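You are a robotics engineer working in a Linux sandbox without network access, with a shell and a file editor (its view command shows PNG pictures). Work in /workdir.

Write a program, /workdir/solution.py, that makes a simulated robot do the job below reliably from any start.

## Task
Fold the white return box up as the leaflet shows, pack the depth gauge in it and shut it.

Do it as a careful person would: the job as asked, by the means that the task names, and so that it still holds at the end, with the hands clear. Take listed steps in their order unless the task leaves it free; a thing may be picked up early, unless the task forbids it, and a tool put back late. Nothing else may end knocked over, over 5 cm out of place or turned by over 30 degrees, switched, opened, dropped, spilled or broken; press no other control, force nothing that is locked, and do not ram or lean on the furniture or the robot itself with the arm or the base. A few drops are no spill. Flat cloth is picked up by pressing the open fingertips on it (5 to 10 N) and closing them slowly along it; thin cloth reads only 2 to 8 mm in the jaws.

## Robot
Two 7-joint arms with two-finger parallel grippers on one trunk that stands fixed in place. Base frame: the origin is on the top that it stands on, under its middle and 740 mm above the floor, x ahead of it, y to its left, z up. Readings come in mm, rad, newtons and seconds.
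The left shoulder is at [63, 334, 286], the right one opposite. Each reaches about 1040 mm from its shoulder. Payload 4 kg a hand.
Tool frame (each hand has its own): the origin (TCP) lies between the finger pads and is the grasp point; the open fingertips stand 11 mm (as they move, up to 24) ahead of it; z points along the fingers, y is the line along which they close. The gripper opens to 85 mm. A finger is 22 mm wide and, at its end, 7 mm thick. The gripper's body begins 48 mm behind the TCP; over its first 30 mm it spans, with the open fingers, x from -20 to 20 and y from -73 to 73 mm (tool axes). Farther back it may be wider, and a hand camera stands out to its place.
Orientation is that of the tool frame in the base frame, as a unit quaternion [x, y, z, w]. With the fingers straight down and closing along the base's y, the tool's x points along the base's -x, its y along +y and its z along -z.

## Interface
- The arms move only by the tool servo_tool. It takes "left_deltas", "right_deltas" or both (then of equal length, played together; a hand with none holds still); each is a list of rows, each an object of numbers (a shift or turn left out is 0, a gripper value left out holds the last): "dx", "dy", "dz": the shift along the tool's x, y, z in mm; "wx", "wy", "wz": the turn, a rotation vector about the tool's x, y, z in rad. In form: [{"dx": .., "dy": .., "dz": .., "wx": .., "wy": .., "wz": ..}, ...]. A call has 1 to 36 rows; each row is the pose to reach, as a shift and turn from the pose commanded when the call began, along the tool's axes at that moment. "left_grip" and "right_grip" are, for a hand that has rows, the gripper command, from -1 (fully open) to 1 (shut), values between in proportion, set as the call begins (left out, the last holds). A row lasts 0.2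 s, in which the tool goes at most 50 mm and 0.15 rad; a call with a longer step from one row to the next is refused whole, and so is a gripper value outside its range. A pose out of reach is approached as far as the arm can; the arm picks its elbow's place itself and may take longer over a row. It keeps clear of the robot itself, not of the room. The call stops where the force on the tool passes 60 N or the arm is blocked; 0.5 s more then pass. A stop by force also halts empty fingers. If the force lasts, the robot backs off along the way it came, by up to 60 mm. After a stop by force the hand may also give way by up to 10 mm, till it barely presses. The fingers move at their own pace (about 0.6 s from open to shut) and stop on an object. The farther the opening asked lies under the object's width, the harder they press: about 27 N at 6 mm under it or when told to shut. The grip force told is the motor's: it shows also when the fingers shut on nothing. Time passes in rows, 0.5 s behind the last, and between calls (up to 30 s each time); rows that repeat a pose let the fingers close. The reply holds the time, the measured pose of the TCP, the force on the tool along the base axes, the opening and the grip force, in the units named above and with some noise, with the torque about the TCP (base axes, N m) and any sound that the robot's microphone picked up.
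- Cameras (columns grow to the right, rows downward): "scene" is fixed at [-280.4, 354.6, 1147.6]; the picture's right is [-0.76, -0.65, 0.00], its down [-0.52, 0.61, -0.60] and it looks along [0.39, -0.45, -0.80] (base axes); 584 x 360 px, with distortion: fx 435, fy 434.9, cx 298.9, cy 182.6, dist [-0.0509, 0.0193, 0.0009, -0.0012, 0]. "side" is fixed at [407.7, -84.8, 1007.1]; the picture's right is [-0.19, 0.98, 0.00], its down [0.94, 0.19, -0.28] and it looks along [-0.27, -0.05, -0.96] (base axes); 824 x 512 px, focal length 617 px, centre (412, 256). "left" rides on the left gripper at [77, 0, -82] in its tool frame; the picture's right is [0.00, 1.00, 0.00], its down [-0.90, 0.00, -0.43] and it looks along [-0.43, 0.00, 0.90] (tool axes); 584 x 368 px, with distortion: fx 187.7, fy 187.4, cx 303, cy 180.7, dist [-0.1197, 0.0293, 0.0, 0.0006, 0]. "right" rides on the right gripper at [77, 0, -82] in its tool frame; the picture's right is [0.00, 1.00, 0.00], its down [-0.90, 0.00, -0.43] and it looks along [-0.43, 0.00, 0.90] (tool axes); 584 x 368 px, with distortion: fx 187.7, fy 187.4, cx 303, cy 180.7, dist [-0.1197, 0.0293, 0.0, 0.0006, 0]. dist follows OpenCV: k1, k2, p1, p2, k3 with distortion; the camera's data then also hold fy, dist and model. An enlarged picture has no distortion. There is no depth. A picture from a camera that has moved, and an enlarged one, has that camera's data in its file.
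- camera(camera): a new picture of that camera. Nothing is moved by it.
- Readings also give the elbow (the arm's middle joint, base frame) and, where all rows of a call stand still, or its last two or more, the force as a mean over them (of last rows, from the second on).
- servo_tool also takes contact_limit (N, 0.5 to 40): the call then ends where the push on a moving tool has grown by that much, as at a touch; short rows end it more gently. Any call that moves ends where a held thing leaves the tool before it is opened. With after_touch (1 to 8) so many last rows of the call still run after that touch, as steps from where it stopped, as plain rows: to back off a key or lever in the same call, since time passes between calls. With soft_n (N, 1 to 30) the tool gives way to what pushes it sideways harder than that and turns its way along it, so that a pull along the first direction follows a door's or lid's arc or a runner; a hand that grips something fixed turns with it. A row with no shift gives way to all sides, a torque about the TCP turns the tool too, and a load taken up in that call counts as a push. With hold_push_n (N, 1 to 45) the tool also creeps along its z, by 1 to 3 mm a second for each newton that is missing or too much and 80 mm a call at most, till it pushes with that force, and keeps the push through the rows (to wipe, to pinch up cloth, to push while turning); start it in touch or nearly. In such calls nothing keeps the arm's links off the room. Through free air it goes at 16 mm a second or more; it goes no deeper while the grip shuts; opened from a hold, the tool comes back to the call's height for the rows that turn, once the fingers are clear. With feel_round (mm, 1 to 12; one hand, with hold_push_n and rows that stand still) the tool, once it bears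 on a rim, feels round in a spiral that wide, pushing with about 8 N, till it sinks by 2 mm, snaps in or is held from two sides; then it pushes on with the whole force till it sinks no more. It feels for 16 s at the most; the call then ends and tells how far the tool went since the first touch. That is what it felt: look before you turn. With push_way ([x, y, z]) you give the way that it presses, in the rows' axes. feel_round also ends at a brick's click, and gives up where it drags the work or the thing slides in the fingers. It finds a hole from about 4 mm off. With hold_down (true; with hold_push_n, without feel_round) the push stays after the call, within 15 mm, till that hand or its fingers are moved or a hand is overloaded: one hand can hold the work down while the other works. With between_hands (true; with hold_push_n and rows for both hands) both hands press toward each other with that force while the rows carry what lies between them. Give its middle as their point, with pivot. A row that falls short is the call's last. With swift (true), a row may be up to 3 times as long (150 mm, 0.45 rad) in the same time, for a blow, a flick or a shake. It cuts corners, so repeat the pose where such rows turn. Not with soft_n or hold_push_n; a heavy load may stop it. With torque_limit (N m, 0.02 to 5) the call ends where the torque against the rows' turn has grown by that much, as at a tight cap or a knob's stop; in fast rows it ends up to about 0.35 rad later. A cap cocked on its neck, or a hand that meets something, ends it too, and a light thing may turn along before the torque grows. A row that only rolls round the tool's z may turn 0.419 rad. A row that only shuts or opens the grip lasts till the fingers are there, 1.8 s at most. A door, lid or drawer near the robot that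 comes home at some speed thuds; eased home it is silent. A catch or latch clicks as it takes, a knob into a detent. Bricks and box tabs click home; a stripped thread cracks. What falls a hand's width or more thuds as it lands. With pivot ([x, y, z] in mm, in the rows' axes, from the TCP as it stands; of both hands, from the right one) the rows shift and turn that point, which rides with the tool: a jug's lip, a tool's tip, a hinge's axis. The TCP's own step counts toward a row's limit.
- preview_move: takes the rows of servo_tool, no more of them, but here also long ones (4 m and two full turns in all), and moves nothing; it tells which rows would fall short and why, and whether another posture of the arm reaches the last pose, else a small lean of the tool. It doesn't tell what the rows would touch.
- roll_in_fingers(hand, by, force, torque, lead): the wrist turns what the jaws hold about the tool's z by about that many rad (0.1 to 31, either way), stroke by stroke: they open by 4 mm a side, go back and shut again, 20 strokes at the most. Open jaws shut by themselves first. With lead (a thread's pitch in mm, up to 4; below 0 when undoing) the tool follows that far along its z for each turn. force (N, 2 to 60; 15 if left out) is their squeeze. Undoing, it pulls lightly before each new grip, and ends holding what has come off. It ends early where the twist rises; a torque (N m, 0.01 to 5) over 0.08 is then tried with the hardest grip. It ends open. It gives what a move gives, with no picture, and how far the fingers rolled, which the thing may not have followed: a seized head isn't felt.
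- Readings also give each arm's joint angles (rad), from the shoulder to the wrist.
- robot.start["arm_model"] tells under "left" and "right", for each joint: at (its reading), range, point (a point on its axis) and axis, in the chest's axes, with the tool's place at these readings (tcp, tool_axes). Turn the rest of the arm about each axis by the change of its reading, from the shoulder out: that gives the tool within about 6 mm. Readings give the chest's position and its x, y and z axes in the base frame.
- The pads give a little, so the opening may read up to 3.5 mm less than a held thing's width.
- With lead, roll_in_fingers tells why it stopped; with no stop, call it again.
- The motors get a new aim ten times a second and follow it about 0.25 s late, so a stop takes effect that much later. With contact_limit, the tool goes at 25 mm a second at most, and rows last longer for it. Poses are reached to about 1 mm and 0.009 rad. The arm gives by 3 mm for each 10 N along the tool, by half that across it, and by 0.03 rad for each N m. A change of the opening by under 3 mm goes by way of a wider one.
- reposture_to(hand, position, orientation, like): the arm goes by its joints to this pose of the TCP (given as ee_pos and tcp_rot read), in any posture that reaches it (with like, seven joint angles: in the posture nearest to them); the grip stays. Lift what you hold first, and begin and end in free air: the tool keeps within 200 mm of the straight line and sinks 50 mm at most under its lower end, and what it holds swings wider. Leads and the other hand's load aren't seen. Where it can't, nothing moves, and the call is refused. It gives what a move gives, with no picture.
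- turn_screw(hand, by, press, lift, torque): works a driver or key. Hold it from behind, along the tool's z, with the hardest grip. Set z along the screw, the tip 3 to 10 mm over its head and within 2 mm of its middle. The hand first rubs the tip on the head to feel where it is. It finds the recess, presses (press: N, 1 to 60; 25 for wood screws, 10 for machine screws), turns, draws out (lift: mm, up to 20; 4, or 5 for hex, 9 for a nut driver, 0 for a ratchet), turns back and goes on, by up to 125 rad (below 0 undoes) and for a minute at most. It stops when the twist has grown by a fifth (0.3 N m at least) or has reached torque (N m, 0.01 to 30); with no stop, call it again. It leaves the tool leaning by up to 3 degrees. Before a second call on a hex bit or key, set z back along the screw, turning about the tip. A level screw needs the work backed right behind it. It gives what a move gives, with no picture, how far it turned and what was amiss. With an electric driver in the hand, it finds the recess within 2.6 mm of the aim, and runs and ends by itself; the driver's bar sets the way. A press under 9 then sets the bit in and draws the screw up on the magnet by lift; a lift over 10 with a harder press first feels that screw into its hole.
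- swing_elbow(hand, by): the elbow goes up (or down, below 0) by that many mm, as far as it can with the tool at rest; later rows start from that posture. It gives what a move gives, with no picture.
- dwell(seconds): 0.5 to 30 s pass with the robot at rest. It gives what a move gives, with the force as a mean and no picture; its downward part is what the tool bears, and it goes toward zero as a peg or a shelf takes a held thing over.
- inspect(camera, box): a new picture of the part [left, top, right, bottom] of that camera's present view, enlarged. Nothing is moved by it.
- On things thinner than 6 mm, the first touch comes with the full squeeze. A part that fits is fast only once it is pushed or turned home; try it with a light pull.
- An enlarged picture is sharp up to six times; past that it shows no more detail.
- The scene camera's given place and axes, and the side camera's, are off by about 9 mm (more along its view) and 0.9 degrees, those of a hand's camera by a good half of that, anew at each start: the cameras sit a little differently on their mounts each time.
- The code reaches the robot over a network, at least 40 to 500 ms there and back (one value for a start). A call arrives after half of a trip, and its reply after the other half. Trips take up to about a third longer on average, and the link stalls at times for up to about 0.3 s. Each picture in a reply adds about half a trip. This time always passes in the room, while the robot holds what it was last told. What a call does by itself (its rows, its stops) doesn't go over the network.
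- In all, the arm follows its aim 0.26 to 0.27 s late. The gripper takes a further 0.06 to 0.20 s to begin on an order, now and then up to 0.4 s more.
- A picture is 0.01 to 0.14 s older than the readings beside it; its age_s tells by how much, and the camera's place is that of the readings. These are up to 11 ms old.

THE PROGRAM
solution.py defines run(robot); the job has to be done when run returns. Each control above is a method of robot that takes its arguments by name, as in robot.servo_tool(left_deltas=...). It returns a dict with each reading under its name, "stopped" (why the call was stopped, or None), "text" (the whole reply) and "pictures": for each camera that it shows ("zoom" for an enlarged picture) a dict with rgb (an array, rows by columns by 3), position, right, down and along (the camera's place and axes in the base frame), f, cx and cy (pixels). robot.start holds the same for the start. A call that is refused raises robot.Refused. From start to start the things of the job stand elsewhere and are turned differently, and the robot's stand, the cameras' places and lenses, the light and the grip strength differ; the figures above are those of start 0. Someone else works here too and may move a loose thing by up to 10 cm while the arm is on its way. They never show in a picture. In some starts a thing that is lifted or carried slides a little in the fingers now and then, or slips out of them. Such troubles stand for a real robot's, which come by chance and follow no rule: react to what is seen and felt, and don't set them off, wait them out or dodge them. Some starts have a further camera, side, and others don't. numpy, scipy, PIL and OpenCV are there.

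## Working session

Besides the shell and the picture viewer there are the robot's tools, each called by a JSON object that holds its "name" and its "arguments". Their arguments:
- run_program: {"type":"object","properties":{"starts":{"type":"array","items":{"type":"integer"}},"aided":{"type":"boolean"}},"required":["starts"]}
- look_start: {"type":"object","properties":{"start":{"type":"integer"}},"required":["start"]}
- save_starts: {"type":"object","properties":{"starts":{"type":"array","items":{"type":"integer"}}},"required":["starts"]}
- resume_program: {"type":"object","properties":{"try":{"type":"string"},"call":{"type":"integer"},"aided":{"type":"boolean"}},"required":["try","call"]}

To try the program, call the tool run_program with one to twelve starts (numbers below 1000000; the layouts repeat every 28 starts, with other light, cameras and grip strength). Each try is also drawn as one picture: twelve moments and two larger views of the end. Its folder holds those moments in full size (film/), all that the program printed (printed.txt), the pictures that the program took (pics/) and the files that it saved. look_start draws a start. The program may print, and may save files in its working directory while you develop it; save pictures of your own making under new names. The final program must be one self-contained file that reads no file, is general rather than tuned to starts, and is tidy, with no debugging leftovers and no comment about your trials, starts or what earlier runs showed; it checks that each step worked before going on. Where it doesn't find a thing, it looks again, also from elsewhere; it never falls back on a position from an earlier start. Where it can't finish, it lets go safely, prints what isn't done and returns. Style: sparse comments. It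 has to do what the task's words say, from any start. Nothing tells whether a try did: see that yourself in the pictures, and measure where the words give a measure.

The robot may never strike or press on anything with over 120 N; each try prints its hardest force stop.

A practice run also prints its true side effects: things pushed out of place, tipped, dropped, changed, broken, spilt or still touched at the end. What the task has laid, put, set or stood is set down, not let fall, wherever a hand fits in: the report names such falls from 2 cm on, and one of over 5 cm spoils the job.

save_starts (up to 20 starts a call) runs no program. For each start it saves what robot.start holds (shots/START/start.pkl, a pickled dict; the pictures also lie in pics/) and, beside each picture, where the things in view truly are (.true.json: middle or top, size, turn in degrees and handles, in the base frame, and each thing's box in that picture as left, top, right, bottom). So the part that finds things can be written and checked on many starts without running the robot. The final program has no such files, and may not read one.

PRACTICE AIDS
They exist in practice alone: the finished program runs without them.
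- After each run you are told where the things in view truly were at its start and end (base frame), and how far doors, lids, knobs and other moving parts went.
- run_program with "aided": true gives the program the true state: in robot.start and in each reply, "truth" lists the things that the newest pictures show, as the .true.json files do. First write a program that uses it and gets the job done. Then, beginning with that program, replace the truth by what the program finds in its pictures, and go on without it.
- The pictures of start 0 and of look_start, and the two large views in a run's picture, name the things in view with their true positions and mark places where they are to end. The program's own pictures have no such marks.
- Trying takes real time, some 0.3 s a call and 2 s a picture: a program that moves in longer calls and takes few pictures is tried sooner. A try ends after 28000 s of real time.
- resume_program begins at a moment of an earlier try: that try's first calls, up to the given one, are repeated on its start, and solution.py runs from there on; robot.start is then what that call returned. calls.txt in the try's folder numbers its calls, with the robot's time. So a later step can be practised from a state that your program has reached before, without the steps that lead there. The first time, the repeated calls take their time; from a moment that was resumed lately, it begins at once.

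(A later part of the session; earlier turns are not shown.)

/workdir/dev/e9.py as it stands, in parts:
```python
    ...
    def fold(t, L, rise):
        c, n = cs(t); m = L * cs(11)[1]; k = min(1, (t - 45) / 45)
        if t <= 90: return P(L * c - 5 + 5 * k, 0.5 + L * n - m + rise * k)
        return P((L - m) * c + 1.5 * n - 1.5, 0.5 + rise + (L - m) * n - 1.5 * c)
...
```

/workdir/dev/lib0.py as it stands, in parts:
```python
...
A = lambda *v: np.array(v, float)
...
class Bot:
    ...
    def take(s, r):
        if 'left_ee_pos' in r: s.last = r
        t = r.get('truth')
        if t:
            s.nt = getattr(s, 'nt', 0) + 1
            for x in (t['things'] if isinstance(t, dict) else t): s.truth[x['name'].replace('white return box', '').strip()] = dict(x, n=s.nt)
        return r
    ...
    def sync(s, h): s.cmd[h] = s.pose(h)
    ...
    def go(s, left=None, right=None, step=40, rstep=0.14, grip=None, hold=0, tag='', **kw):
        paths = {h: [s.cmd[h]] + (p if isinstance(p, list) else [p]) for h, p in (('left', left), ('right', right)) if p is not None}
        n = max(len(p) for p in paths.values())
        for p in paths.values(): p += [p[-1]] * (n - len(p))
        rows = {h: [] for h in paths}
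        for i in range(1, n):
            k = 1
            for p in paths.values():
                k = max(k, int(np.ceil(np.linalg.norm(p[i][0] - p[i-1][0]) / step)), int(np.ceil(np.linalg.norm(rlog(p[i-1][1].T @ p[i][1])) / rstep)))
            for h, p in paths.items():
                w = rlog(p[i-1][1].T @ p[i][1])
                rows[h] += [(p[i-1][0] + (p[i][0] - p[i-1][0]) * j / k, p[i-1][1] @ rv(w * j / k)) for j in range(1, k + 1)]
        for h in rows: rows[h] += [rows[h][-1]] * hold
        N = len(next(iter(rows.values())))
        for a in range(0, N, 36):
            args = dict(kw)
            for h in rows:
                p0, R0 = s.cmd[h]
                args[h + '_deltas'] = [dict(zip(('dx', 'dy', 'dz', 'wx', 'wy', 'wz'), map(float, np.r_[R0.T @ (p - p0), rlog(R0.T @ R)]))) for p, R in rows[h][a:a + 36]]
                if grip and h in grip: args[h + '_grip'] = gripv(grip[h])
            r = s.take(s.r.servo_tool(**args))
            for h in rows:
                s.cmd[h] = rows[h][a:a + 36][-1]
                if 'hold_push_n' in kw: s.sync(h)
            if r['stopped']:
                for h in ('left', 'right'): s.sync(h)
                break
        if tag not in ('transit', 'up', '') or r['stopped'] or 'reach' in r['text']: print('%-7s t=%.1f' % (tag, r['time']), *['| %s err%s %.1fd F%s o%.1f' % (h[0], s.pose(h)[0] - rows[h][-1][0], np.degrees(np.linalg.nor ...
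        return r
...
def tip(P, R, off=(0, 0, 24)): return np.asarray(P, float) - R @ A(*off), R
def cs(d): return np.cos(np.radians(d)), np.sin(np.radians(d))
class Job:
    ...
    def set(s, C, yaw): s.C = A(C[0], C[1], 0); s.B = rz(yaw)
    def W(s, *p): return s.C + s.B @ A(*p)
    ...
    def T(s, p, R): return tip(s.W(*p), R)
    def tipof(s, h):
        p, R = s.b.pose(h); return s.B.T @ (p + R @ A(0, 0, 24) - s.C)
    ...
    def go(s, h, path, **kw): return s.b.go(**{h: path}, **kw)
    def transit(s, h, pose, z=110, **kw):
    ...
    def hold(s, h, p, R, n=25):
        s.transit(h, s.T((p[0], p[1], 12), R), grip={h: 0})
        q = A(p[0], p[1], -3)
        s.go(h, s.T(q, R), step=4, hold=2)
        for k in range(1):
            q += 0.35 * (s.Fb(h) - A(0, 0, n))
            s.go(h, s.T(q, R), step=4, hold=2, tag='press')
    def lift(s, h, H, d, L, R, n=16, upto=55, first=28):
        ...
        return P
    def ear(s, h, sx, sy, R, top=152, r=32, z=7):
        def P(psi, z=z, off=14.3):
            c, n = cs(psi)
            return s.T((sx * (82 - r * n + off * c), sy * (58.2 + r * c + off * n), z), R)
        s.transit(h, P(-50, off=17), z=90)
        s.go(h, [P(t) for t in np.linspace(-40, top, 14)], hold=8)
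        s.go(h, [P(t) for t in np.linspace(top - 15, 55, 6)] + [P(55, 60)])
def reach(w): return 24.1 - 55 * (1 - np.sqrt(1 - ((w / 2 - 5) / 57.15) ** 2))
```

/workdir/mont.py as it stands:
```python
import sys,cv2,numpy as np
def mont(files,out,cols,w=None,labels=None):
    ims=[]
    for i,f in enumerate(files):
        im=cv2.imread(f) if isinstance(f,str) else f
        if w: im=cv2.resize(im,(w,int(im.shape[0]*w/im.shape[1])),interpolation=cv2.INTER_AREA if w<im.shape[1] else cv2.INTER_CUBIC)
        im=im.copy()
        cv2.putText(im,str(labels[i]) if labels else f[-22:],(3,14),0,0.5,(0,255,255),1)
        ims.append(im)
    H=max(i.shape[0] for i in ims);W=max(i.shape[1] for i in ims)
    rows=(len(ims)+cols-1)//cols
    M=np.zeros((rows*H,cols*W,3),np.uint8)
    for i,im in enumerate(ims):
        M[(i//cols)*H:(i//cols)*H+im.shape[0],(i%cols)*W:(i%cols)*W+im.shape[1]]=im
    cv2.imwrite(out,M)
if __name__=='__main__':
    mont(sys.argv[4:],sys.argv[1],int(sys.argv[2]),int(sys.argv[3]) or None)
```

{"name": "resume_program", "arguments": {"try": "018_start27", "call": 69, "aided": true}}

```text
start 27: the program ran to its end; ended at 206 s after 32 calls; force stops 0; side effects: return box is still touched; return box front is still touched; return box inner is still touched; picture: runs/020_start27/film.png
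truly, at the start (base frame, mm): white return box middle [241.0, -110.0, 2.0], turned 81.0 degrees; depth gauge middle [244.0, 254.0, 10.0], turned 22.0 degrees; white return box inside top [240.0, -110.0, 3.0], turned 81.0 degrees; white return box inner wall middle [366.0, -131.0, 2.0], turned to -0.0 degrees (shut 90.0, open 0.0); white return box wall top middle [344.0, -127.0, 2.0], turned to -0.0 degrees (shut 90.0, open 0.0); white return box left front ear middle [306.0, -223.0, 2.0], turned to -0.0 degrees (shut 90.0, open 0.0); white return box front wall middle [321.0, -123.0, 2.0], turned to -0.0 degrees (shut 90.0, open 0.0); white return box right front ear middle [339.0, -24.0, 2.0], turned to -0.0 degrees (shut 90.0, open 0.0); white return box left side middle [225.0, -210.0, 2.0], turned to 0.0 degrees (shut 90.0, open 0.0); white return box right side middle [257.0, -10.0, 2.0], turned to 0.0 degrees (shut 90.0, open 0.0)
truly, at the end (base frame, mm): white return box middle [295.0, -14.0, 1.0], turned 89.0 degrees; depth gauge middle [244.0, 254.0, 10.0], turned 22.0 degrees; white return box inside top [293.0, -14.0, 3.0], turned 89.0 degrees; white return box inner wall middle [350.0, -15.0, 23.0], turned to 108.0 degrees (shut 90.0, open 0.0); white return box front wall middle [356.0, -16.0, 21.0], turned to 90.0 degrees (shut 90.0, open 0.0); white return box wall top middle [353.0, -16.0, 42.0], turned to 72.3 degrees (shut 90.0, open 0.0); white return box back wall middle [213.0, -13.0, 2.0], turned to 1.3 degrees (shut 90.0, open 0.0); white return box right front ear middle [354.0, 42.0, 21.0], turned to 89.5 degrees (shut 90.0, open 0.0); white return box left front ear middle [352.0, -73.0, 22.0], turned to 89.5 degrees (shut 90.0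, open 0.0); white return box right back ear middle [235.0, 46.0, 21.0], turned to 82.4 degrees (shut 90.0, open 0.0); white return box left back ear middle [232.0, -73.0, 21.0], turned to 82.1 degrees (shut 90.0, open 0.0); white return box right side middle [296.0, 67.0, 21.0], turned to 90.3 degrees (shut 90.0, open 0.0); white return box left side middle [293.0, -97.0, 21.0], turned to 88.0 degrees (shut 90.0, open 0.0); white return box lid middle [137.0, -12.0, 3.0], turned to -0.5 degrees (shut 90.0, open 0.0); white return box left lid wing middle [133.0, -103.0, 3.0], turned to 0.1 degrees (shut 90.0, open 0.0); white return box right lid wing middle [137.0, 80.0, 3.0], turned to 0.0 degrees (shut 90.0, open 0.0)
truly, parts that move: white return box inner wall turns from 90 (shut) to 0 (open) degrees: -0 at the start, -0 to 108.1 on the way, 108 at the end; white return box wall top turns from 90 (shut) to 0 (open) degrees: -0 at the start, -0 to 137.5 on the way, 72.3 at the end; white return box left front ear turns from 90 (shut) to 0 (open) degrees: -0 at the start, -0 to 100.8 on the way, 89.5 at the end; white return box front wall turns from 90 (shut) to 0 (open) degrees: -0 at the start, -22.1 to 90.7 on the way, 90 at the end; white return box right front ear turns from 90 (shut) to 0 (open) degrees: -0 at the start, -0 to 99.6 on the way, 89.5 at the end; white return box left side turns from 90 (shut) to 0 (open) degrees: 0 at the start, 0 to 90.8 on the way, 88 at the end; white return box right side turns from 90 (shut) to 0 (open) degrees: 0 at the start, 0 to 90.6 on the way, 90.3 at the end; white return box back wall turns from 90 (shut) to 0 (open) degrees: 0.3 at the start, 0.3 to 2.6 on the way, 1.3 at the end
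wall    t=173.3 | l err[ 2.4  1.1 -2. ] 0.4d F[ 4.8  0.2 -1.4] o0.0  
    bw=3 fw=88 iw=4 lbe=82 lfe=100 ls=82 rbe=82 rfe=99 rs=82 wt=69 [293.0, -15.0, 4.0] 89.0 2
    bw=2 fw=49 iw=4 lbe=82 lfe=82 ls=82 rbe=82 rfe=80 rs=82 wt=69 [293.0, -15.0, 1.0] 89.0 0
wall    t=184.9 | l err[ 0.3  0.6 -1.4] 0.5d F[ 3.7  1.1 -1.5] o85.4  
    bw=2 fw=87 iw=4 lbe=82 lfe=96 ls=81 rbe=82 rfe=96 rs=81 wt=67 [293.0, -15.0, 2.0] 89.0 1
    fw=88 iw=4 lbe=82 lfe=96 ls=82 rbe=82 rfe=96 rs=82 wt=67 [293.0, -15.0, 1.0] 89.0 0
a15     t=191.2 | l err[-0.3  0.4 -0.2] 0.3d F[ 2.1 -1.1 -0.1] o34.9  
    fw=90 iw=6 lbe=82 lfe=100 ls=86 rbe=82 rfe=100 rs=86 wt=80 [293.0, -15.0, 1.0] 89.0 0
a0      t=193.3 | l err[0.2 0.4 0.3] 0.3d F[2.6 0.3 2.5] o34.4  
    fw=90 iw=10 lbe=82 lfe=94 ls=91 rbe=82 rfe=92 rs=90 wt=97 [293.0, -15.0, 1.0] 89.0 0
z22     t=195.2 | l err[-0.2  0.1  1.3] 0.2d F[1.2 1.5 6.7] o35.7  
    fw=91 iw=24 lbe=82 lfe=92 ls=91 rbe=82 rfe=91 rs=90 wt=99 [293.0, -15.0, 1.0] 89.0 0
z12     t=197.1 | l err[-0.1 -0.6  1.6] 0.1d F[ 0.4 -0.2  5.1] o35.3  
    fw=91 iw=35 lbe=82 lfe=90 ls=91 rbe=82 rfe=90 rs=90 wt=99 [293.0, -15.0, 1.0] 89.0 0
z6      t=198.6 | l err[-0.7 -0.1  2. ] 0.3d F[ 1.1 -0.7  4.5] o36.1  
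    fw=91 iw=35 lbe=82 lfe=90 ls=91 rbe=82 rfe=90 rs=91 wt=99 [293.0, -15.0, 1.0] 89.0 0
sq26    t=200.1 | l err[-0.7  0.1 -1.3] 0.2d F[ 0.6 -2.4  0.2] o30.0  
8.5    fw=88 iw=49 lbe=82 lfe=90 ls=91 rbe=82 rfe=90 rs=91 wt=98 [294.0, -15.0, 1.0] 89.0 0
sq18    t=201.6 | l err[-2.8  0.3 -1.4] 0.8d F[-3.2 -0.9  0.8] o24.5  
14.9    fw=88 iw=60 lbe=82 lfe=89 ls=91 rbe=82 rfe=89 rs=91 wt=97 [294.0, -15.0, 1.0] 89.0 0
sq10    t=203.6 | l err[-4.   0.8 -1. ] 0.9d F[-5.4 -1.   0.7] o20.2  
20.4    fw=88 iw=80 lbe=82 lfe=89 ls=90 rbe=82 rfe=89 rs=90 wt=84 [294.0, -15.0, 2.0] 89.0 0
sq0     t=206.2 | l err[ 0.9  0.8 -0.8] 0.1d F[-2.4 -0.8  0.5] o9.2  
20.0    fw=90 iw=108 lbe=82 lfe=90 ls=88 rbe=82 rfe=90 rs=90 wt=72 [295.0, -14.0, 1.0] 89.0 0
```

```bash
cd /workdir; tail -3 runs/020_start27/calls.txt; cd runs/020_start27; python3 ../../mont.py ../../v/a.png 3 450 z03_b.png z04_b.png z06_b.png z09_b.png z12_b.png z13_b.png; cd ../..; cat > dev/e11.py <<'E'
def run(robot):
    b = Bot(robot); j = Job(b, (295, -14), 89)
    h = 'left'
    def see(): j.see('scene', (0, -50, 20), 260)
    def say(): print(b.last['left_opening'], b.last['left_finger_force'], [l for l in b.last['text'].split('\n') if 'sound' in l or 'click' in l or 'hear' in l], end='')
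    p, R = b.cmd[h]; print(j.tipof(h), list(robot.start.keys())[-6:])
    for dz in (2, 4, 7, 10):
        j.go(h, (p - A(0, 0, dz), R), hold=3, tag='dz%d' % dz); say(); see()
    j.go(h, (p, R), hold=3, grip={h: 30}, tag='open'); say(); see()
    j.go(h, (p + A(0, 0, 80), R), hold=3, grip={h: 70}, tag='open'); say(); see()
E
cat dev/lib0.py dev/e11.py > solution.py
```

```text
99 203.6 s inspect
100 206.2 s servo_tool
101 206.2 s inspect
```

View /workdir/v/a.png

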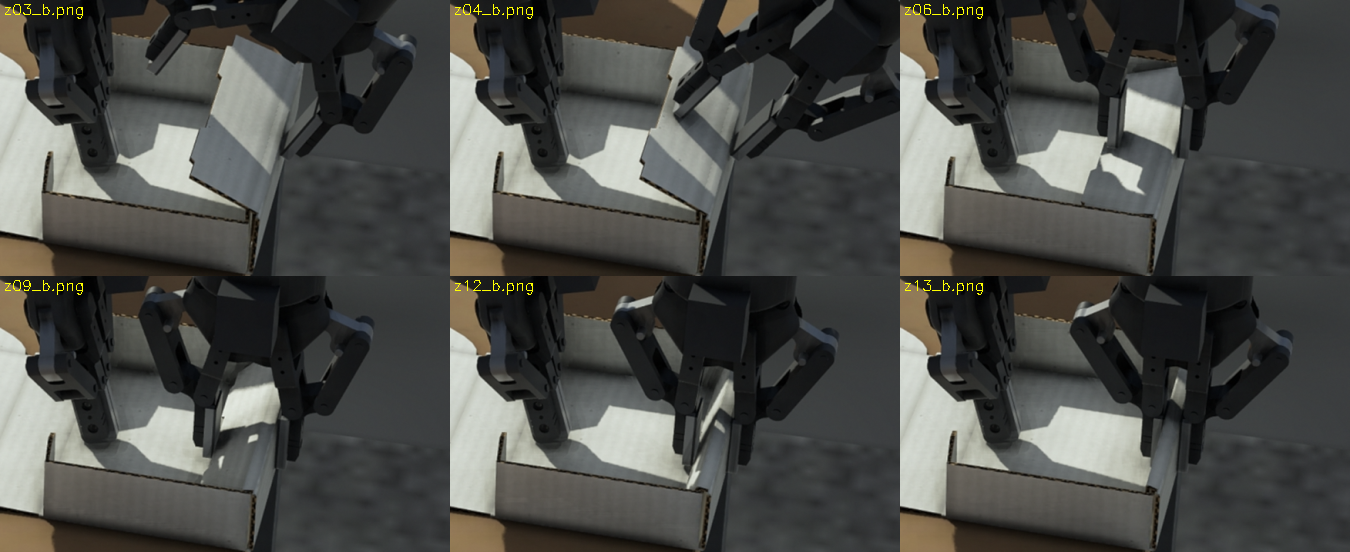

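{"name": "resume_program", "arguments": {"try": "020_start27", "call": 100, "aided": true}}

```text
start 27: the program ran to its end; ended at 214 s after 13 calls; force stops 0; side effects: return box is still touched; picture: runs/021_start27/film.png
truly, at the start (base frame, mm): white return box middle [241.0, -110.0, 2.0], turned 81.0 degrees; depth gauge middle [244.0, 254.0, 10.0], turned 22.0 degrees; white return box inside top [240.0, -110.0, 3.0], turned 81.0 degrees; white return box inner wall middle [366.0, -131.0, 2.0], turned to -0.0 degrees (shut 90.0, open 0.0); white return box wall top middle [344.0, -127.0, 2.0], turned to -0.0 degrees (shut 90.0, open 0.0); white return box left front ear middle [306.0, -223.0, 2.0], turned to -0.0 degrees (shut 90.0, open 0.0); white return box front wall middle [321.0, -123.0, 2.0], turned to -0.0 degrees (shut 90.0, open 0.0); white return box right front ear middle [339.0, -24.0, 2.0], turned to -0.0 degrees (shut 90.0, open 0.0); white return box left side middle [225.0, -210.0, 2.0], turned to 0.0 degrees (shut 90.0, open 0.0); white return box right side middle [257.0, -10.0, 2.0], turned to 0.0 degrees (shut 90.0, open 0.0)
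truly, at the end (base frame, mm): white return box middle [295.0, -14.0, 1.0], turned 89.0 degrees; depth gauge middle [244.0, 254.0, 10.0], turned 22.0 degrees; white return box inside top [293.0, -14.0, 3.0], turned 89.0 degrees; white return box back wall middle [214.0, -13.0, 2.0], turned to 1.4 degrees (shut 90.0, open 0.0); white return box right back ear middle [235.0, 46.0, 21.0], turned to 82.4 degrees (shut 90.0, open 0.0); white return box left back ear middle [233.0, -73.0, 22.0], turned to 82.1 degrees (shut 90.0, open 0.0); white return box wall top middle [354.0, -16.0, 42.0], turned to 75.1 degrees (shut 90.0, open 0.0); white return box inner wall middle [347.0, -15.0, 24.0], turned to 94.6 degrees (shut 90.0, open 0.0); white return box front wall middle [357.0, -16.0, 21.0], turned to 88.5 degrees (shut 90.0, open 0.0); white return box right side middle [296.0, 67.0, 21.0], turned to 90.3 degrees (shut 90.0, open 0.0); white return box left side middle [293.0, -97.0, 21.0], turned to 87.8 degrees (shut 90.0, open 0.0); white return box left front ear middle [352.0, -74.0, 22.0], turned to 89.4 degrees (shut 90.0, open 0.0); white return box right front ear middle [354.0, 42.0, 21.0], turned to 89.4 degrees (shut 90.0, open 0.0); white return box lid middle [138.0, -11.0, 3.0], turned to -0.5 degrees (shut 90.0, open 0.0); white return box left lid wing middle [134.0, -103.0, 3.0], turned to 0.1 degrees (shut 90.0, open 0.0); white return box right lid wing middle [137.0, 80.0, 3.0], turned to 0.0 degrees (shut 90.0, open 0.0)
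truly, parts that move: white return box inner wall turns from 90 (shut) to 0 (open) degrees: -0 at the start, -0 to 95 on the way, 94.6 at the end; white return box wall top turns from 90 (shut) to 0 (open) degrees: -0 at the start, -0 to 99 on the way, 75.1 at the end; white return box left front ear turns from 90 (shut) to 0 (open) degrees: -0 at the start, -0 to 100.8 on the way, 89.4 at the end; white return box front wall turns from 90 (shut) to 0 (open) degrees: -0 at the start, -18.5 to 90.7 on the way, 88.5 at the end; white return box right front ear turns from 90 (shut) to 0 (open) degrees: -0 at the start, -0 to 99.5 on the way, 89.4 at the end; white return box left side turns from 90 (shut) to 0 (open) degrees: 0 at the start, 0 to 90.8 on the way, 87.8 at the end; white return box right side turns from 90 (shut) to 0 (open) degrees: 0 at the start, 0 to 90.6 on the way, 90.3 at the end; white return box back wall turns from 90 (shut) to 0 (open) degrees: 0.3 at the start, 0.3 to 2.6 on the way, 1.4 at the end
[ -0.5 -52.3   5. ] ["left joints allow a turn about the tool's z of", 'chest position', 'chest axes', 'truth', 'pictures', 'arm_model']
dz2     t=205.8 | l err[0.3 0.  2. ] 0.2d F[-5.3 -0.7  5.6] o20.9  
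20.9 21.8 []    fw=88 iw=77 lbe=82 lfe=89 ls=90 rbe=82 rfe=89 rs=90 wt=86 [295.0, -14.0, 1.0] 89.0 0
dz4     t=208.0 | l err[1.7 0.1 4.4] 0.4d F[-4.2  1.1  9.4] o17.8  
17.8 22.6 []    fw=88 iw=90 lbe=82 lfe=89 ls=88 rbe=82 rfe=89 rs=90 wt=78 [295.0, -14.0, 1.0] 89.0 0
dz7     t=209.5 | l err[2.2 0.2 7.4] 0.7d F[-3.9  1.4 15. ] o16.6  
16.6 20.2 []    fw=89 iw=94 lbe=82 lfe=89 ls=88 rbe=82 rfe=90 rs=90 wt=76 [295.0, -14.0, 1.0] 89.0 0
dz10    t=211.0 | l err[ 2.6  0.1 10.2] 0.8d F[-3.8  3.1 21.2] o15.8  
15.8 19.4 []    fw=89 iw=95 lbe=82 lfe=89 ls=88 rbe=82 rfe=90 rs=90 wt=75 [295.0, -14.0, 1.0] 89.0 0
open    t=212.4 | l err[3.5 0.6 0.3] 1.3d F[-0.1  0.4 -0. ] o30.0  
30.0 0.1 []    fw=88 iw=95 lbe=82 lfe=89 ls=88 rbe=82 rfe=89 rs=90 wt=75 [295.0, -14.0, 1.0] 89.0 0
open    t=214.1 | l err[ 2.1 -1.3 -0.3] 1.3d F[-0.2  0.2  0.8] o70.0  
70.0 0.0 []    fw=88 iw=95 lbe=82 lfe=89 ls=88 rbe=82 rfe=89 rs=90 wt=75 [295.0, -14.0, 1.0] 89.0 0
```

```bash
cd /workdir; cat > dev/e11.py <<'E'
def run(robot):
    b = Bot(robot); j = Job(b, (295, -14), 89)
    h = 'left'
    def see(): j.see('scene', (0, -50, 20), 220)
    base = set(robot.start)
    def say(): print(b.last['left_finger_force'], {k: v for k, v in b.last.items() if k not in base and 'mean' not in k}, end='')
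    def D(y, z, w, a):
        R = j.R((1, 0), (0, -a)); c, n = cs(a)
        return tip(j.W(0, y + c * w / 2, z + n * w / 2), R, (0, 0, reach(w)))
    print(robot.start['time'], robot.start['left_opening'])
    for w in (26, 18, 10):
        j.go(h, D(-63, 6, max(w, 10), 0), grip={h: w}, hold=3, tag='sq%d' % w); say(); see()
    j.go(h, D(-63, 6, 30, 0), grip={h: 36}, hold=3, tag='open'); say(); see()
    j.go(h, D(-63, 6, 10, 0), grip={h: 0}, hold=8, tag='shut'); say(); see()
    print(b.last['text'][-500:])
    j.go(h, D(-63, -1, 10, 0), hold=3, tag='down'); say(); see()
    j.go(h, D(-68, 6, 20, 0), hold=3, grip={h: 36}, tag='open'); say(); see()
    j.go(h, D(-68, 80, 20, 0), hold=3, tag='open'); say(); see()
E
cat dev/lib0.py dev/e11.py > solution.py
```

```text
(no output)
```

{"name": "resume_program", "arguments": {"try": "020_start27", "call": 93, "aided": true}}

```text
start 27: the program ran to its end; ended at 212 s after 17 calls; force stops 0; side effects: return box is still touched; picture: runs/022_start27/film.png
truly, at the start (base frame, mm): white return box middle [241.0, -110.0, 2.0], turned 81.0 degrees; depth gauge middle [244.0, 254.0, 10.0], turned 22.0 degrees; white return box inside top [240.0, -110.0, 3.0], turned 81.0 degrees; white return box inner wall middle [366.0, -131.0, 2.0], turned to -0.0 degrees (shut 90.0, open 0.0); white return box wall top middle [344.0, -127.0, 2.0], turned to -0.0 degrees (shut 90.0, open 0.0); white return box left front ear middle [306.0, -223.0, 2.0], turned to -0.0 degrees (shut 90.0, open 0.0); white return box front wall middle [321.0, -123.0, 2.0], turned to -0.0 degrees (shut 90.0, open 0.0); white return box right front ear middle [339.0, -24.0, 2.0], turned to -0.0 degrees (shut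 90.0, open 0.0); white return box left side middle [225.0, -210.0, 2.0], turned to 0.0 degrees (shut 90.0, open 0.0); white return box right side middle [257.0, -10.0, 2.0], turned to 0.0 degrees (shut 90.0, open 0.0)
truly, at the end (base frame, mm): white return box middle [296.0, -14.0, 1.0], turned 89.0 degrees; depth gauge middle [244.0, 254.0, 10.0], turned 22.0 degrees; white return box inside top [294.0, -14.0, 3.0], turned 89.0 degrees; white return box back wall middle [214.0, -13.0, 2.0], turned to 1.0 degrees (shut 90.0, open 0.0); white return box wall top middle [354.0, -15.0, 41.0], turned to 82.9 degrees (shut 90.0, open 0.0); white return box right back ear middle [235.0, 46.0, 21.0], turned to 82.4 degrees (shut 90.0, open 0.0); white return box left back ear middle [233.0, -73.0, 21.0], turned to 82.1 degrees (shut 90.0, open 0.0); white return box inner wall middle [350.0, -15.0, 22.0], turned to 96.0 degrees (shut 90.0, open 0.0); white return box front wall middle [357.0, -15.0, 21.0], turned to 89.3 degrees (shut 90.0, open 0.0); white return box right side middle [297.0, 67.0, 21.0], turned to 89.5 degrees (shut 90.0, open 0.0); white return box left side middle [294.0, -96.0, 21.0], turned to 88.4 degrees (shut 90.0, open 0.0); white return box right front ear middle [355.0, 42.0, 21.0], turned to 89.5 degrees (shut 90.0, open 0.0); white return box left front ear middle [353.0, -73.0, 22.0], turned to 89.5 degrees (shut 90.0, open 0.0); white return box lid middle [138.0, -12.0, 2.0], turned to -0.5 degrees (shut 90.0, open 0.0); white return box left lid wing middle [134.0, -103.0, 2.0], turned to 0.1 degrees (shut 90.0, open 0.0); white return box right lid wing middle [137.0, 80.0, 2.0], turned to 0.0 degrees (shut 90.0, open 0.0)
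truly, parts that move: white return box inner wall turns from 90 (shut) to 0 (open) degrees: -0 at the start, -0 to 107.2 on the way, 96 at the end; white return box wall top turns from 90 (shut) to 0 (open) degrees: -0 at the start, -0 to 99 on the way, 82.9 at the end; white return box left front ear turns from 90 (shut) to 0 (open) degrees: -0 at the start, -0 to 100.8 on the way, 89.5 at the end; white return box front wall turns from 90 (shut) to 0 (open) degrees: -0 at the start, -18.5 to 90.7 on the way, 89.3 at the end; white return box right front ear turns from 90 (shut) to 0 (open) degrees: -0 at the start, -0 to 99.5 on the way, 89.5 at the end; white return box left side turns from 90 (shut) to 0 (open) degrees: 0 at the start, 0 to 90.8 on the way, 88.4 at the end; white return box right side turns from 90 (shut) to 0 (open) degrees: 0 at the start, 0 to 90.6 on the way, 89.5 at the end; white return box back wall turns from 90 (shut) to 0 (open) degrees: 0.3 at the start, 0.3 to 2.6 on the way, 1 at the end
198.6 35.9
sq26    t=200.0 | l err[-1.6 -0.6 -1.9] 0.4d F[-1.3 -3.5  0. ] o28.5  
5.4 {"left joints allow a turn about the tool's z of": [6.283, -0.873]}    fw=88 iw=52 lbe=82 lfe=89 ls=91 rbe=82 rfe=89 rs=91 wt=98 [294.0, -15.0, 1.0] 89.0 0
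sq18    t=201.6 | l err[-2.4  0.7 -2.2] 0.8d F[-3.4 -1.9  0.8] o23.8  
14.4 {"left joints allow a turn about the tool's z of": [6.283, -0.873]}    fw=88 iw=61 lbe=82 lfe=89 ls=90 rbe=82 rfe=89 rs=90 wt=96 [294.0, -15.0, 1.0] 89.0 0
sq10    t=203.6 | l err[-4.2  0.9 -1.8] 1.4d F[-5.4 -0.6  2. ] o20.7  
23.2 {"left joints allow a turn about the tool's z of": [6.283, -0.873]}    fw=88 iw=78 lbe=82 lfe=89 ls=90 rbe=82 rfe=89 rs=90 wt=85 [294.0, -15.0, 1.0] 89.0 0
open    t=205.1 | l err[-0.2  1.6 -3.3] 0.4d F[-1.7  0.3 -0.6] o36.8  
0.9 {"left joints allow a turn about the tool's z of": [6.283, -0.873]}    fw=86 iw=48 lbe=82 lfe=89 ls=90 rbe=82 rfe=89 rs=90 wt=87 [294.0, -15.0, 1.0] 89.0 0
shut    t=207.5 | l err[ 1.9  1.9 -2.4] 0.5d F[ 1.9 -0.2  1.2] o9.4  
26.9 {"left joints allow a turn about the tool's z of": [6.283, -0.873]}    fw=90 iw=107 lbe=82 lfe=90 ls=88 rbe=82 rfe=90 rs=90 wt=73 [296.0, -14.0, 1.0] 89.0 0
: [247.6, -13.8, 28.1]
right_tcp_rot: [0.006, 0.991, 0.003, 0.136]
right_contact_force: [-0.2, -0.8, 30.0]
right_mean force: [-0.13, -0.73, 29.28]
right_moment: [-0.01, 0.14, 0.0]
right_opening: 0.0
right_finger_force: 16.8
right_joint angles: [0.738, 0.77, -0.721, 2.22, -1.777, -0.756, -2.546]
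right_elbow: [278.2, -141.0, 591.3]
left joints allow a turn about the tool's z of: [6.283, -0.873]
chest position: [0.0, 0.1, 285.7]
chest axes: [[1.0, 0.0, 0.0002], [0.0, 1.0, 0.0], [-0.0002, 0.0, 1.0]]
down    t=209.0 | l err[0.  0.9 4.4] 0.3d F[-1.5  1.4 13.9] o9.4  
26.6 {"left joints allow a turn about the tool's z of": [6.283, -0.873]}    fw=90 iw=106 lbe=82 lfe=90 ls=88 rbe=82 rfe=90 rs=90 wt=75 [296.0, -14.0, 1.0] 89.0 0
open    t=210.5 | l err[-0.1  1.7 -2.7] 0.2d F[-0.1 -0.2  0. ] o36.5  
0.0 {"left joints allow a turn about the tool's z of": [6.283, -0.873], 'heard': 'click, click'}    fw=89 iw=96 lbe=82 lfe=90 ls=88 rbe=82 rfe=90 rs=90 wt=83 [296.0, -14.0, 1.0] 89.0 0
open    t=212.2 | l err[-2.   2.5 -3.6] 0.2d F[-0.2  0.5  0.4] o36.5  
0.0 {"left joints allow a turn about the tool's z of": [6.283, -1.222]}    fw=89 iw=96 lbe=82 lfe=90 ls=88 rbe=82 rfe=90 rs=90 wt=83 [296.0, -14.0, 1.0] 89.0 0
```

```bash
cd /workdir; python3 - <<'E'
s=open('dev/lib0.py').read()
s=s.replace("r.get('sound', '') or ''","r.get('heard', '') or ''").replace("or 'reach' in r['text']:","or 'reach' in r['text'] or r.get('heard'):")
s=s.replace("    def ear(s","""    def fold(s, P, t, L, rise=0, m=None):
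        c, n = cs(t); m = m or L * cs(11)[1]; k = min(1, (t - 45) / 45)
        if t <= 90: return P(L * c - 5 + 5 * k, 0.5 + L * n - m + rise * k)
        return P((L - m) * c + 1.5 * n - 1.5, 0.5 + rise + (L - m) * n - 1.5 * c)
    def carry(s, h, C, yaw, cam=1, X=0):
        R = s.R((cam, 0))
        s.transit(h, s.T((X, -58, 60), R), grip={h: 36})
        s.go(h, s.T((X, -58, 14), R), hold=1)
        s.go(h, s.T((X, -58, 14), R), hold=3, grip={h: 0})
        C0 = s.C[:2].copy(); y0 = np.degrees(np.arctan2(s.B[1, 0], s.B[0, 0])); path = []
        for t in np.linspace(0, 1, 12)[1:]:
            s.set(C0 + (A(*C) - C0) * t, y0 + (yaw - y0) * t); path.append(s.T((X, -58, 14), s.R((cam, 0))))
        s.go(h, path, step=20, rstep=.1, hold=2, tag='carry')
    def letgo(s, h):
        p, R = s.b.cmd[h]
        s.go(h, (p, R), hold=2, grip={h: 36}); s.go(h, (p + A(0, 0, 70), R))
    def ear(s""")
open('dev/lib0.py','w').write(s)
E
cat > dev/e12.py <<'E'
def run(robot):
    b = Bot(robot); j = Job(b, (296, -14), 89)
    b.go(right=(b.cmd['right'][0] + A(0, -40, 90), b.cmd['right'][1]), left=b.cmd['left'], hold=4); b.sync('left'); b.sync('right')
    def see(p=(0, 120, 20), c='side'): j.see(c, p, 420)
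    j.transit('right', j.T((-130, 60, 100), j.R((-1, 0))))
    h = 'left'; R = j.R((1, 0))
    j.go(h, j.T((0, -58, 60), R), grip={h: 0}, hold=2)
    for z in (40, 36): j.go(h, j.T((0, -57, z), R), step=4, hold=2, tag='top'); see((0, 0, 20))
    j.go(h, j.T((0, -58, 60), R), hold=1); see((0, 0, 20))
    j.carry('left', (345, 0), 90); j.letgo('left'); see()
    for sx, h, g in ((-1, 'right', 'left'), (1, 'left', 'right')):
        R = j.R((sx, 0))
        j.transit(h, j.T((sx * 140, 140, 90), R))
        j.hold(g, (-sx * 42, 140), j.R((-sx, 0), (-sx * 15, 0)), 32)
        L = 28
        P = j.lift(h, A(sx * 77.2, 150), (sx, 0), L, R, upto=45); see()
        j.go(h, [j.fold(P, t, L) for t in range(50, 161, 10)], step=6, hold=2, tag='push'); see()
        b.take(robot.dwell(seconds=3))
        j.go(h, [j.fold(P, t, L) for t in range(150, 49, -20)], hold=1); see()
    j.transit('right', j.T((-130, 60, 100), j.R((-1, 0))))
    j.carry('left', (270, 90), 180, cam=-1); see()
E
cat dev/lib0.py dev/e12.py > solution.py; tail -2 runs/022_start27/calls.txt
```

```text
109 212.2 s servo_tool
110 212.2 s inspect
```

{"name": "resume_program", "arguments": {"try": "022_start27", "call": 110, "aided": true}}

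```text
start 27: the program ran to its end; ended at 314 s after 54 calls; force stops 0; side effects: return box front is still touched; return box inner is still touched; picture: runs/023_start27/film.png
truly, at the start (base frame, mm): white return box middle [241.0, -110.0, 2.0], turned 81.0 degrees; depth gauge middle [244.0, 254.0, 10.0], turned 22.0 degrees; white return box inside top [240.0, -110.0, 3.0], turned 81.0 degrees; white return box inner wall middle [366.0, -131.0, 2.0], turned to -0.0 degrees (shut 90.0, open 0.0); white return box wall top middle [344.0, -127.0, 2.0], turned to -0.0 degrees (shut 90.0, open 0.0); white return box left front ear middle [306.0, -223.0, 2.0], turned to -0.0 degrees (shut 90.0, open 0.0); white return box front wall middle [321.0, -123.0, 2.0], turned to -0.0 degrees (shut 90.0, open 0.0); white return box right front ear middle [339.0, -24.0, 2.0], turned to -0.0 degrees (shut 90.0, open 0.0); white return box left side middle [225.0, -210.0, 2.0], turned to 0.0 degrees (shut 90.0, open 0.0); white return box right side middle [257.0, -10.0, 2.0], turned to 0.0 degrees (shut 90.0, open 0.0)
truly, at the end (base frame, mm): white return box middle [271.0, 88.0, 2.0], turned 180.0 degrees; depth gauge middle [244.0, 254.0, 10.0], turned 22.0 degrees; white return box inside top [271.0, 86.0, 3.0], turned 180.0 degrees; white return box wall top middle [271.0, 147.0, 41.0], turned to 86.7 degrees (shut 90.0, open 0.0); white return box inner wall middle [271.0, 143.0, 22.0], turned to 94.0 degrees (shut 90.0, open 0.0); white return box front wall middle [271.0, 150.0, 21.0], turned to 89.4 degrees (shut 90.0, open 0.0); white return box right front ear middle [214.0, 147.0, 21.0], turned to 89.5 degrees (shut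 90.0, open 0.0); white return box left side middle [353.0, 88.0, 21.0], turned to 88.6 degrees (shut 90.0, open 0.0); white return box right side middle [189.0, 88.0, 21.0], turned to 89.5 degrees (shut 90.0, open 0.0); white return box lid flap middle [271.0, -141.0, 2.0], turned to 0.2 degrees (shut 90.0, open 0.0); white return box left lid wing middle [348.0, -71.0, 16.0], turned to 90.7 degrees (shut 90.0, open 0.0); white return box left back ear middle [331.0, 27.0, 21.0], turned to 82.0 degrees (shut 90.0, open 0.0); white return box right back ear middle [212.0, 27.0, 21.0], turned to 82.2 degrees (shut 90.0, open 0.0); white return box lid middle [271.0, -69.0, 2.0], turned to 0.1 degrees (shut 90.0, open 0.0); white return box back wall middle [271.0, 7.0, 2.0], turned to -0.0 degrees (shut 90.0, open 0.0); white return box right lid wing middle [194.0, -72.0, 16.0], turned to 89.9 degrees (shut 90.0, open 0.0)
truly, parts that move: white return box inner wall turns from 90 (shut) to 0 (open) degrees: -0 at the start, -0 to 107.2 on the way, 94 at the end; white return box wall top turns from 90 (shut) to 0 (open) degrees: -0 at the start, -0 to 98.8 on the way, 86.7 at the end; white return box left front ear turns from 90 (shut) to 0 (open) degrees: -0 at the start, -0 to 89.5 on the way, 89.5 at the end; white return box front wall turns from 90 (shut) to 0 (open) degrees: -0 at the start, -0 to 90.6 on the way, 89.4 at the end; white return box right front ear turns from 90 (shut) to 0 (open) degrees: -0 at the start, -0 to 89.5 on the way, 89.5 at the end; white return box left side turns from 90 (shut) to 0 (open) degrees: 0 at the start, 0 to 90.8 on the way, 88.6 at the end; white return box right side turns from 90 (shut) to 0 (open) degrees: 0 at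 the start, 0 to 90.6 on the way, 89.5 at the end; white return box back wall turns from 90 (shut) to 0 (open) degrees: 1.5 at the start, -0.3 to 1.5 on the way, -0 at the end
top     t=221.1 | l err[ 2.3 -1.2  2.2] 0.2d F[0.8 1.2 3. ] o0.4  
    fw=89 iw=96 lbe=82 lfe=90 ls=88 rbe=82 rs=90 wt=83 [295.0, -17.0, 2.0] 89.0 0
top     t=222.8 | l err[ 3.  -0.9  6.1] 0.2d F[-0.4  4.2 10.4] o0.4  
    fw=89 iw=95 lbe=82 lfe=90 ls=88 rbe=82 rs=90 wt=84 [295.0, -19.0, 2.0] 89.0 0
    fw=89 iw=95 lbe=82 lfe=90 ls=88 rbe=82 rs=90 wt=84 [294.0, -20.0, 2.0] 89.0 0
carry   t=232.1 | l err[ 1.2 -1.4  1.8] 0.1d F[0.  0.4 0.5] o9.6  
    fw=89 iw=93 lbe=82 lfe=90 ls=88 rbe=82 rs=90 wt=86 [346.0, 0.0, 2.0] 90.0 0
press   t=243.2 | l err[ 1.6 -2.  12.8] 0.5d F[-1.8  3.1 29.1] o0.0  
   edge 30.5 r 22.0 z 1.1 [-15.8  -0.1   4.2] [-15.7   0.3   1.4] [-18.2   0.2   5.5]
    fw=89 iw=93 lbe=82 lfe=90 llw=33 ls=89 rbe=82 rs=90 wt=86 [346.0, 0.0, 2.0] 90.0 0
push    t=260.0 | r err[ 1.5 -0.7  1.5] 0.4d F[-0.1 -2.2  2.4] o0.0  
    fw=89 iw=93 lbe=82 lfe=90 llw=158 ls=89 rbe=82 rs=90 wt=86 [346.0, 0.0, 2.0] 90.0 0
    fw=89 iw=93 lbe=82 lfe=90 llw=91 ls=89 rbe=82 rs=90 wt=86 [346.0, 0.0, 2.0] 90.0 0
press   t=273.9 | r err[ 0.8  2.2 11.7] 0.3d F[-1.2 -3.  33.3] o0.0  
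   edge 31.4 r 23.0 z 0.7 [14.5 -3.2  2.1] [13.6  0.9  0.6] [20.6 -1.6  6.5]
    fw=89 iw=93 lbe=82 lfe=90 llw=91 ls=89 rbe=82 rlw=33 rs=90 wt=86 [343.0, 3.0, 2.0] 92.0 0
push    t=290.5 | l err[ 1.  -0.4  3.1] 0.2d F[0.6 2.6 2.1] o0.0  
    fw=89 iw=93 lbe=82 lfe=90 llw=91 ls=89 rbe=82 rlw=156 rs=90 wt=86 [342.0, 5.0, 2.0] 93.0 0
    fw=89 iw=93 lbe=82 lfe=90 llw=91 ls=89 rbe=82 rlw=90 rs=90 wt=86 [342.0, 5.0, 2.0] 93.0 0
carry   t=314.2 | l err[ 1.6 -1.2  3.1] 0.3d F[-0.4  0.1  3.7] o9.3  
    fw=89 iw=94 lbe=82 lfe?=90 llw=91 ls=89 rbe=82 rfe=90 rlw=90 rs=90 wt=87 [271.0, 88.0, 2.0] 180.0 0
```

```bash
cd /workdir; cat > dev/e13.py <<'E'
def run(robot):
    b = Bot(robot); j = Job(b, (271, 88), 180)
    def see(p=(0, 90, 40), c='side'): j.see(c, p, 450)
    j.go('left', b.cmd['left'], grip={'left': 36}, hold=2)
    b.go(left=(b.cmd['left'][0] + A(0, 0, 80), b.cmd['left'][1]), right=b.cmd['right'], hold=4); b.sync('left'); b.sync('right')
    h, g = 'right', 'left'; R = j.R((0, 1))
    j.transit(h, j.T((0, 275, 90), R))
    j.hold(g, (0, 128), j.R((0, -1), (0, -20)), 32)
    L = 34
    P = j.lift(h, A(0, 213.7), (0, 1), L, R, upto=45); see()
    j.go(h, [j.fold(P, t, L) for t in range(50, 161, 10)], step=6, hold=2, tag='push'); see()
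    b.take(robot.dwell(seconds=3))
    j.go(h, [j.fold(P, t, L) for t in range(150, 49, -20)], hold=1); see()
    Rg = j.R((0, -1), (0, -35))
    j.transit(g, j.T((0, -66, 60), Rg))
    j.go(g, j.T((0, -66, 36), Rg), step=5, hold=2, tag='hold'); print(j.tipof(g)); see()
    L = 153.7
    P = j.lift(h, A(0, 61.5), (0, 1), L, R, n=9, first=22, upto=45); see()
    j.go(h, [j.fold(P, t, L, m=28) for t in range(50, 91, 5)], step=10, hold=2, tag='up'); see()
    Q = lambda t, rho, bw=90: j.T((0, 61.5 + 39.5 * cs(bw)[0] - rho * cs(t)[1] + 1.5 * cs(t)[0] + 11, 1.5 + 39.5 * cs(bw)[1] + rho * cs(t)[0] + 1.5 * cs(t)[1]), R)
    for ts, bw in (((10, 20), 90), ((30, 40), 90), ((50, 60), 86), ((65, 70), 80), ((75, 80), 80), ((85, 90), 82), ((92,), 92)):
        j.go(h, [Q(t, 84, bw) for t in ts], step=6, hold=2, tag='lid%d' % ts[-1]); see()
    b.take(robot.dwell(seconds=10))
    j.go(h, (b.cmd[h][0] + A(0, 0, 70), R), step=8, hold=2, tag='off'); see()
    j.go(g, (b.cmd[g][0] + A(0, 50, 50), Rg), hold=2, tag='off'); see()
E
cat dev/lib0.py dev/e13.py > solution.py; tail -2 runs/023_start27/calls.txt
```

```text
163 314.2 s servo_tool
164 314.3 s inspect
```

{"name": "resume_program", "arguments": {"try": "023_start27", "call": 164, "aided": true}}

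```text
start 27: the program ran to its end; ended at 437 s after 65 calls; force stops 0; side effects: none; picture: runs/024_start27/film.png
truly, at the start (base frame, mm): white return box middle [241.0, -110.0, 2.0], turned 81.0 degrees; depth gauge middle [244.0, 254.0, 10.0], turned 22.0 degrees; white return box inside top [240.0, -110.0, 3.0], turned 81.0 degrees; white return box inner wall middle [366.0, -131.0, 2.0], turned to -0.0 degrees (shut 90.0, open 0.0); white return box wall top middle [344.0, -127.0, 2.0], turned to -0.0 degrees (shut 90.0, open 0.0); white return box left front ear middle [306.0, -223.0, 2.0], turned to -0.0 degrees (shut 90.0, open 0.0); white return box front wall middle [321.0, -123.0, 2.0], turned to -0.0 degrees (shut 90.0, open 0.0); white return box right front ear middle [339.0, -24.0, 2.0], turned to -0.0 degrees (shut 90.0, open 0.0); white return box left side middle [225.0, -210.0, 2.0], turned to 0.0 degrees (shut 90.0, open 0.0); white return box right side middle [257.0, -10.0, 2.0], turned to 0.0 degrees (shut 90.0, open 0.0)
truly, at the end (base frame, mm): white return box middle [272.0, 129.0, 2.0], turned -180.0 degrees; depth gauge middle [244.0, 254.0, 10.0], turned 22.0 degrees; white return box inside top [272.0, 127.0, 3.0], turned -180.0 degrees; white return box wall top middle [272.0, 187.0, 41.0], turned to 86.6 degrees (shut 90.0, open 0.0); white return box inner wall middle [272.0, 184.0, 22.0], turned to 92.3 degrees (shut 90.0, open 0.0); white return box front wall middle [271.0, 191.0, 21.0], turned to 89.2 degrees (shut 90.0, open 0.0); white return box right front ear middle [214.0, 187.0, 21.0], turned to 89.5 degrees (shut 90.0, open 0.0); white return box left side middle [354.0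, 129.0, 21.0], turned to 88.7 degrees (shut 90.0, open 0.0); white return box right side middle [190.0, 129.0, 21.0], turned to 89.4 degrees (shut 90.0, open 0.0); white return box left back ear middle [332.0, 68.0, 21.0], turned to 81.8 degrees (shut 90.0, open 0.0); white return box right back ear middle [212.0, 67.0, 21.0], turned to 82.1 degrees (shut 90.0, open 0.0); white return box back wall middle [272.0, 48.0, 2.0], turned to -0.1 degrees (shut 90.0, open 0.0); white return box lid middle [272.0, -28.0, 2.0], turned to 0.1 degrees (shut 90.0, open 0.0); white return box left lid wing middle [349.0, -31.0, 16.0], turned to 90.8 degrees (shut 90.0, open 0.0); white return box right lid wing middle [195.0, -31.0, 16.0], turned to 89.6 degrees (shut 90.0, open 0.0); white return box lid flap middle [272.0, -85.0, 17.0], turned to 89.9 degrees (shut 90.0, open 0.0)
truly, parts that move: white return box inner wall turns from 90 (shut) to 0 (open) degrees: -0 at the start, -0 to 96 on the way, 92.3 at the end; white return box wall top turns from 90 (shut) to 0 (open) degrees: -0 at the start, -0 to 86.6 on the way, 86.6 at the end; white return box left front ear turns from 90 (shut) to 0 (open) degrees: -0 at the start, -0 to -0 on the way, -0 at the end; white return box front wall turns from 90 (shut) to 0 (open) degrees: -0 at the start, -0 to 89.4 on the way, 89.2 at the end; white return box right front ear turns from 90 (shut) to 0 (open) degrees: -0 at the start, -0 to 89.5 on the way, 89.5 at the end; white return box left side turns from 90 (shut) to 0 (open) degrees: 0 at the start, 0 to 88.7 on the way, 88.7 at the end; white return box right side turns from 90 (shut) to 0 (open) degrees: 0 at the start, 0 to 89.5 on the way, 89.4 at the end; white return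 box back wall turns from 90 (shut) to 0 (open) degrees: 1 at the start, -0.3 to 1 on the way, -0.1 at the end
80.0 0
    fw=89 iw=92 lbe=82 llw=91 ls=89 lid flap=90 rbe=82 rfe?=90 rlw=90 rs=89 wt=87 [272.0, 89.0, 2.0] 180.0 0
transit t=354.3 | l err[  2.2 -36.3  27.5] 2.9d F[-0.4  0.2 -0.6] o0.0  
hold    t=355.7 | l err[  4.7 -36.8  38.6] 3.1d F[ 0.1  0.  -0.5] o0.0  
[ -4.3 -30.2  74. ]
    fw=89 iw=92 lbe=82 llw=91 ls=89 lid flap=90 rbe=82 rfe=90 rlw=90 rs=89 wt=87 [272.0, 90.0, 2.0] 180.0 0
   edge 135.5 r 135.0 z 2.2 [ 0.1 -0.3  0. ] [-0.  -0.1  0.1]    edge 131.4 r 130.6 z 1.8 [-0.  -0.3  0.5] [-0.1  0.3  0.3]    edge 126.5 r 126.1 z 1.1 [ 0.2 -0.2  0.3] [ 0.1 -0.3  0.2] [-0.5  0.  -0.2]
    fw=89 iw=92 lbe=82 llw=91 ls=89 lid flap=90 rbe=82 rfe=90 rlw=90 rs=89 wt=87 [272.0, 120.0, 2.0] 180.0 0
    fw=89 iw=92 lbe=82 llw=91 ls=89 lid flap=90 rbe=82 rfe=90 rlw=90 rs=89 wt=87 [272.0, 120.0, 2.0] 180.0 0
lid20   t=410.2 | r err[-0.4  0.1  1.7] 0.2d F[ 0.2 -0.  -0.2] o0.0  
    fw=89 iw=92 lbe=82 llw=91 ls=89 lid flap=90 rbe=82 rfe=90 rlw=90 rs=89 wt=87 [272.0, 120.0, 2.0] 180.0 0
lid40   t=412.6 | r err[ 0.  -0.7  2.9] 0.7d F[-0.1 -4.5  3.7] o0.0  
    fw=89 iw=92 lbe=82 llw=91 ls=89 lid flap=90 rbe=82 rfe=90 rlw=90 rs=89 wt=87 [272.0, 120.0, 2.0] 180.0 0
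lid60   t=415.1 | r err[-0.3 -1.1 14.7] 4.6d F[ -1.3 -16.9  24.6] o0.0  
    fw=89 iw=92 lbe=82 llw=91 ls=89 lid flap=90 rbe=82 rfe=90 rlw=90 rs=89 wt=87 [272.0, 120.0, 2.0] 180.0 0
lid70   t=417.0 | r err[ 0.6  0.6 19.9] 5.2d F[ -0.8 -15.   31.5] o0.0  
    fw=89 iw=92 lbe=82 llw=91 ls=89 lid flap=90 rbe=82 rfe=90 rlw=90 rs=89 wt=87 [272.0, 120.0, 2.0] 180.0 0
lid80   t=418.9 | r err[ 1.7 -0.7 18.9] 5.4d F[  1.1 -17.7  31.8] o0.0  
    fw=89 iw=92 lbe=82 llw=91 ls=89 lid flap=90 rbe=82 rfe=90 rlw=90 rs=89 wt=87 [272.0, 120.0, 2.0] 180.0 0
lid90   t=420.6 | r err[ 1.7 -0.7 20. ] 7.3d F[  2.9 -18.7  30.4] o0.0 stopped in row 6 (left hand): the arm was blocked (hand on t 
    fw=89 iw=92 lbe=82 llw=91 ls=89 lid flap=90 rbe=82 rfe=90 rlw=90 rs=89 wt=87 [272.0, 120.0, 2.0] 180.0 0
lid92   t=422.5 | r err[ 1.7 -2.2 15.1] 3.2d F[ -0.3 -16.7  28.4] o0.0  
    fw=89 iw=92 lbe=82 llw=91 ls=89 lid flap=90 rbe=82 rfe=90 rlw=90 rs=89 wt=87 [272.0, 129.0, 2.0] -180.0 0
off     t=436.0 | r err[ 0.8  1.6 -0.9] 1.8d F[0.  0.  0.4] o0.0  
    fw=89 iw=92 lbe=82 llw=91 ls=89 lid flap=90 rbe=82 rfe=90 rlw=90 rs=89 wt=87 [272.0, 129.0, 2.0] -180.0 0
off     t=436.9 | l err[  0.5 -49.8 -50.3] 7.8d F[-0.3 -0.4 -0.8] o0.0  
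    fw=89 iw=92 lbe=82 llw=91 ls=89 lid flap=90 rbe=82 rfe=90 rlw=90 rs=89 wt=87 [272.0, 129.0, 2.0] -180.0 0
```

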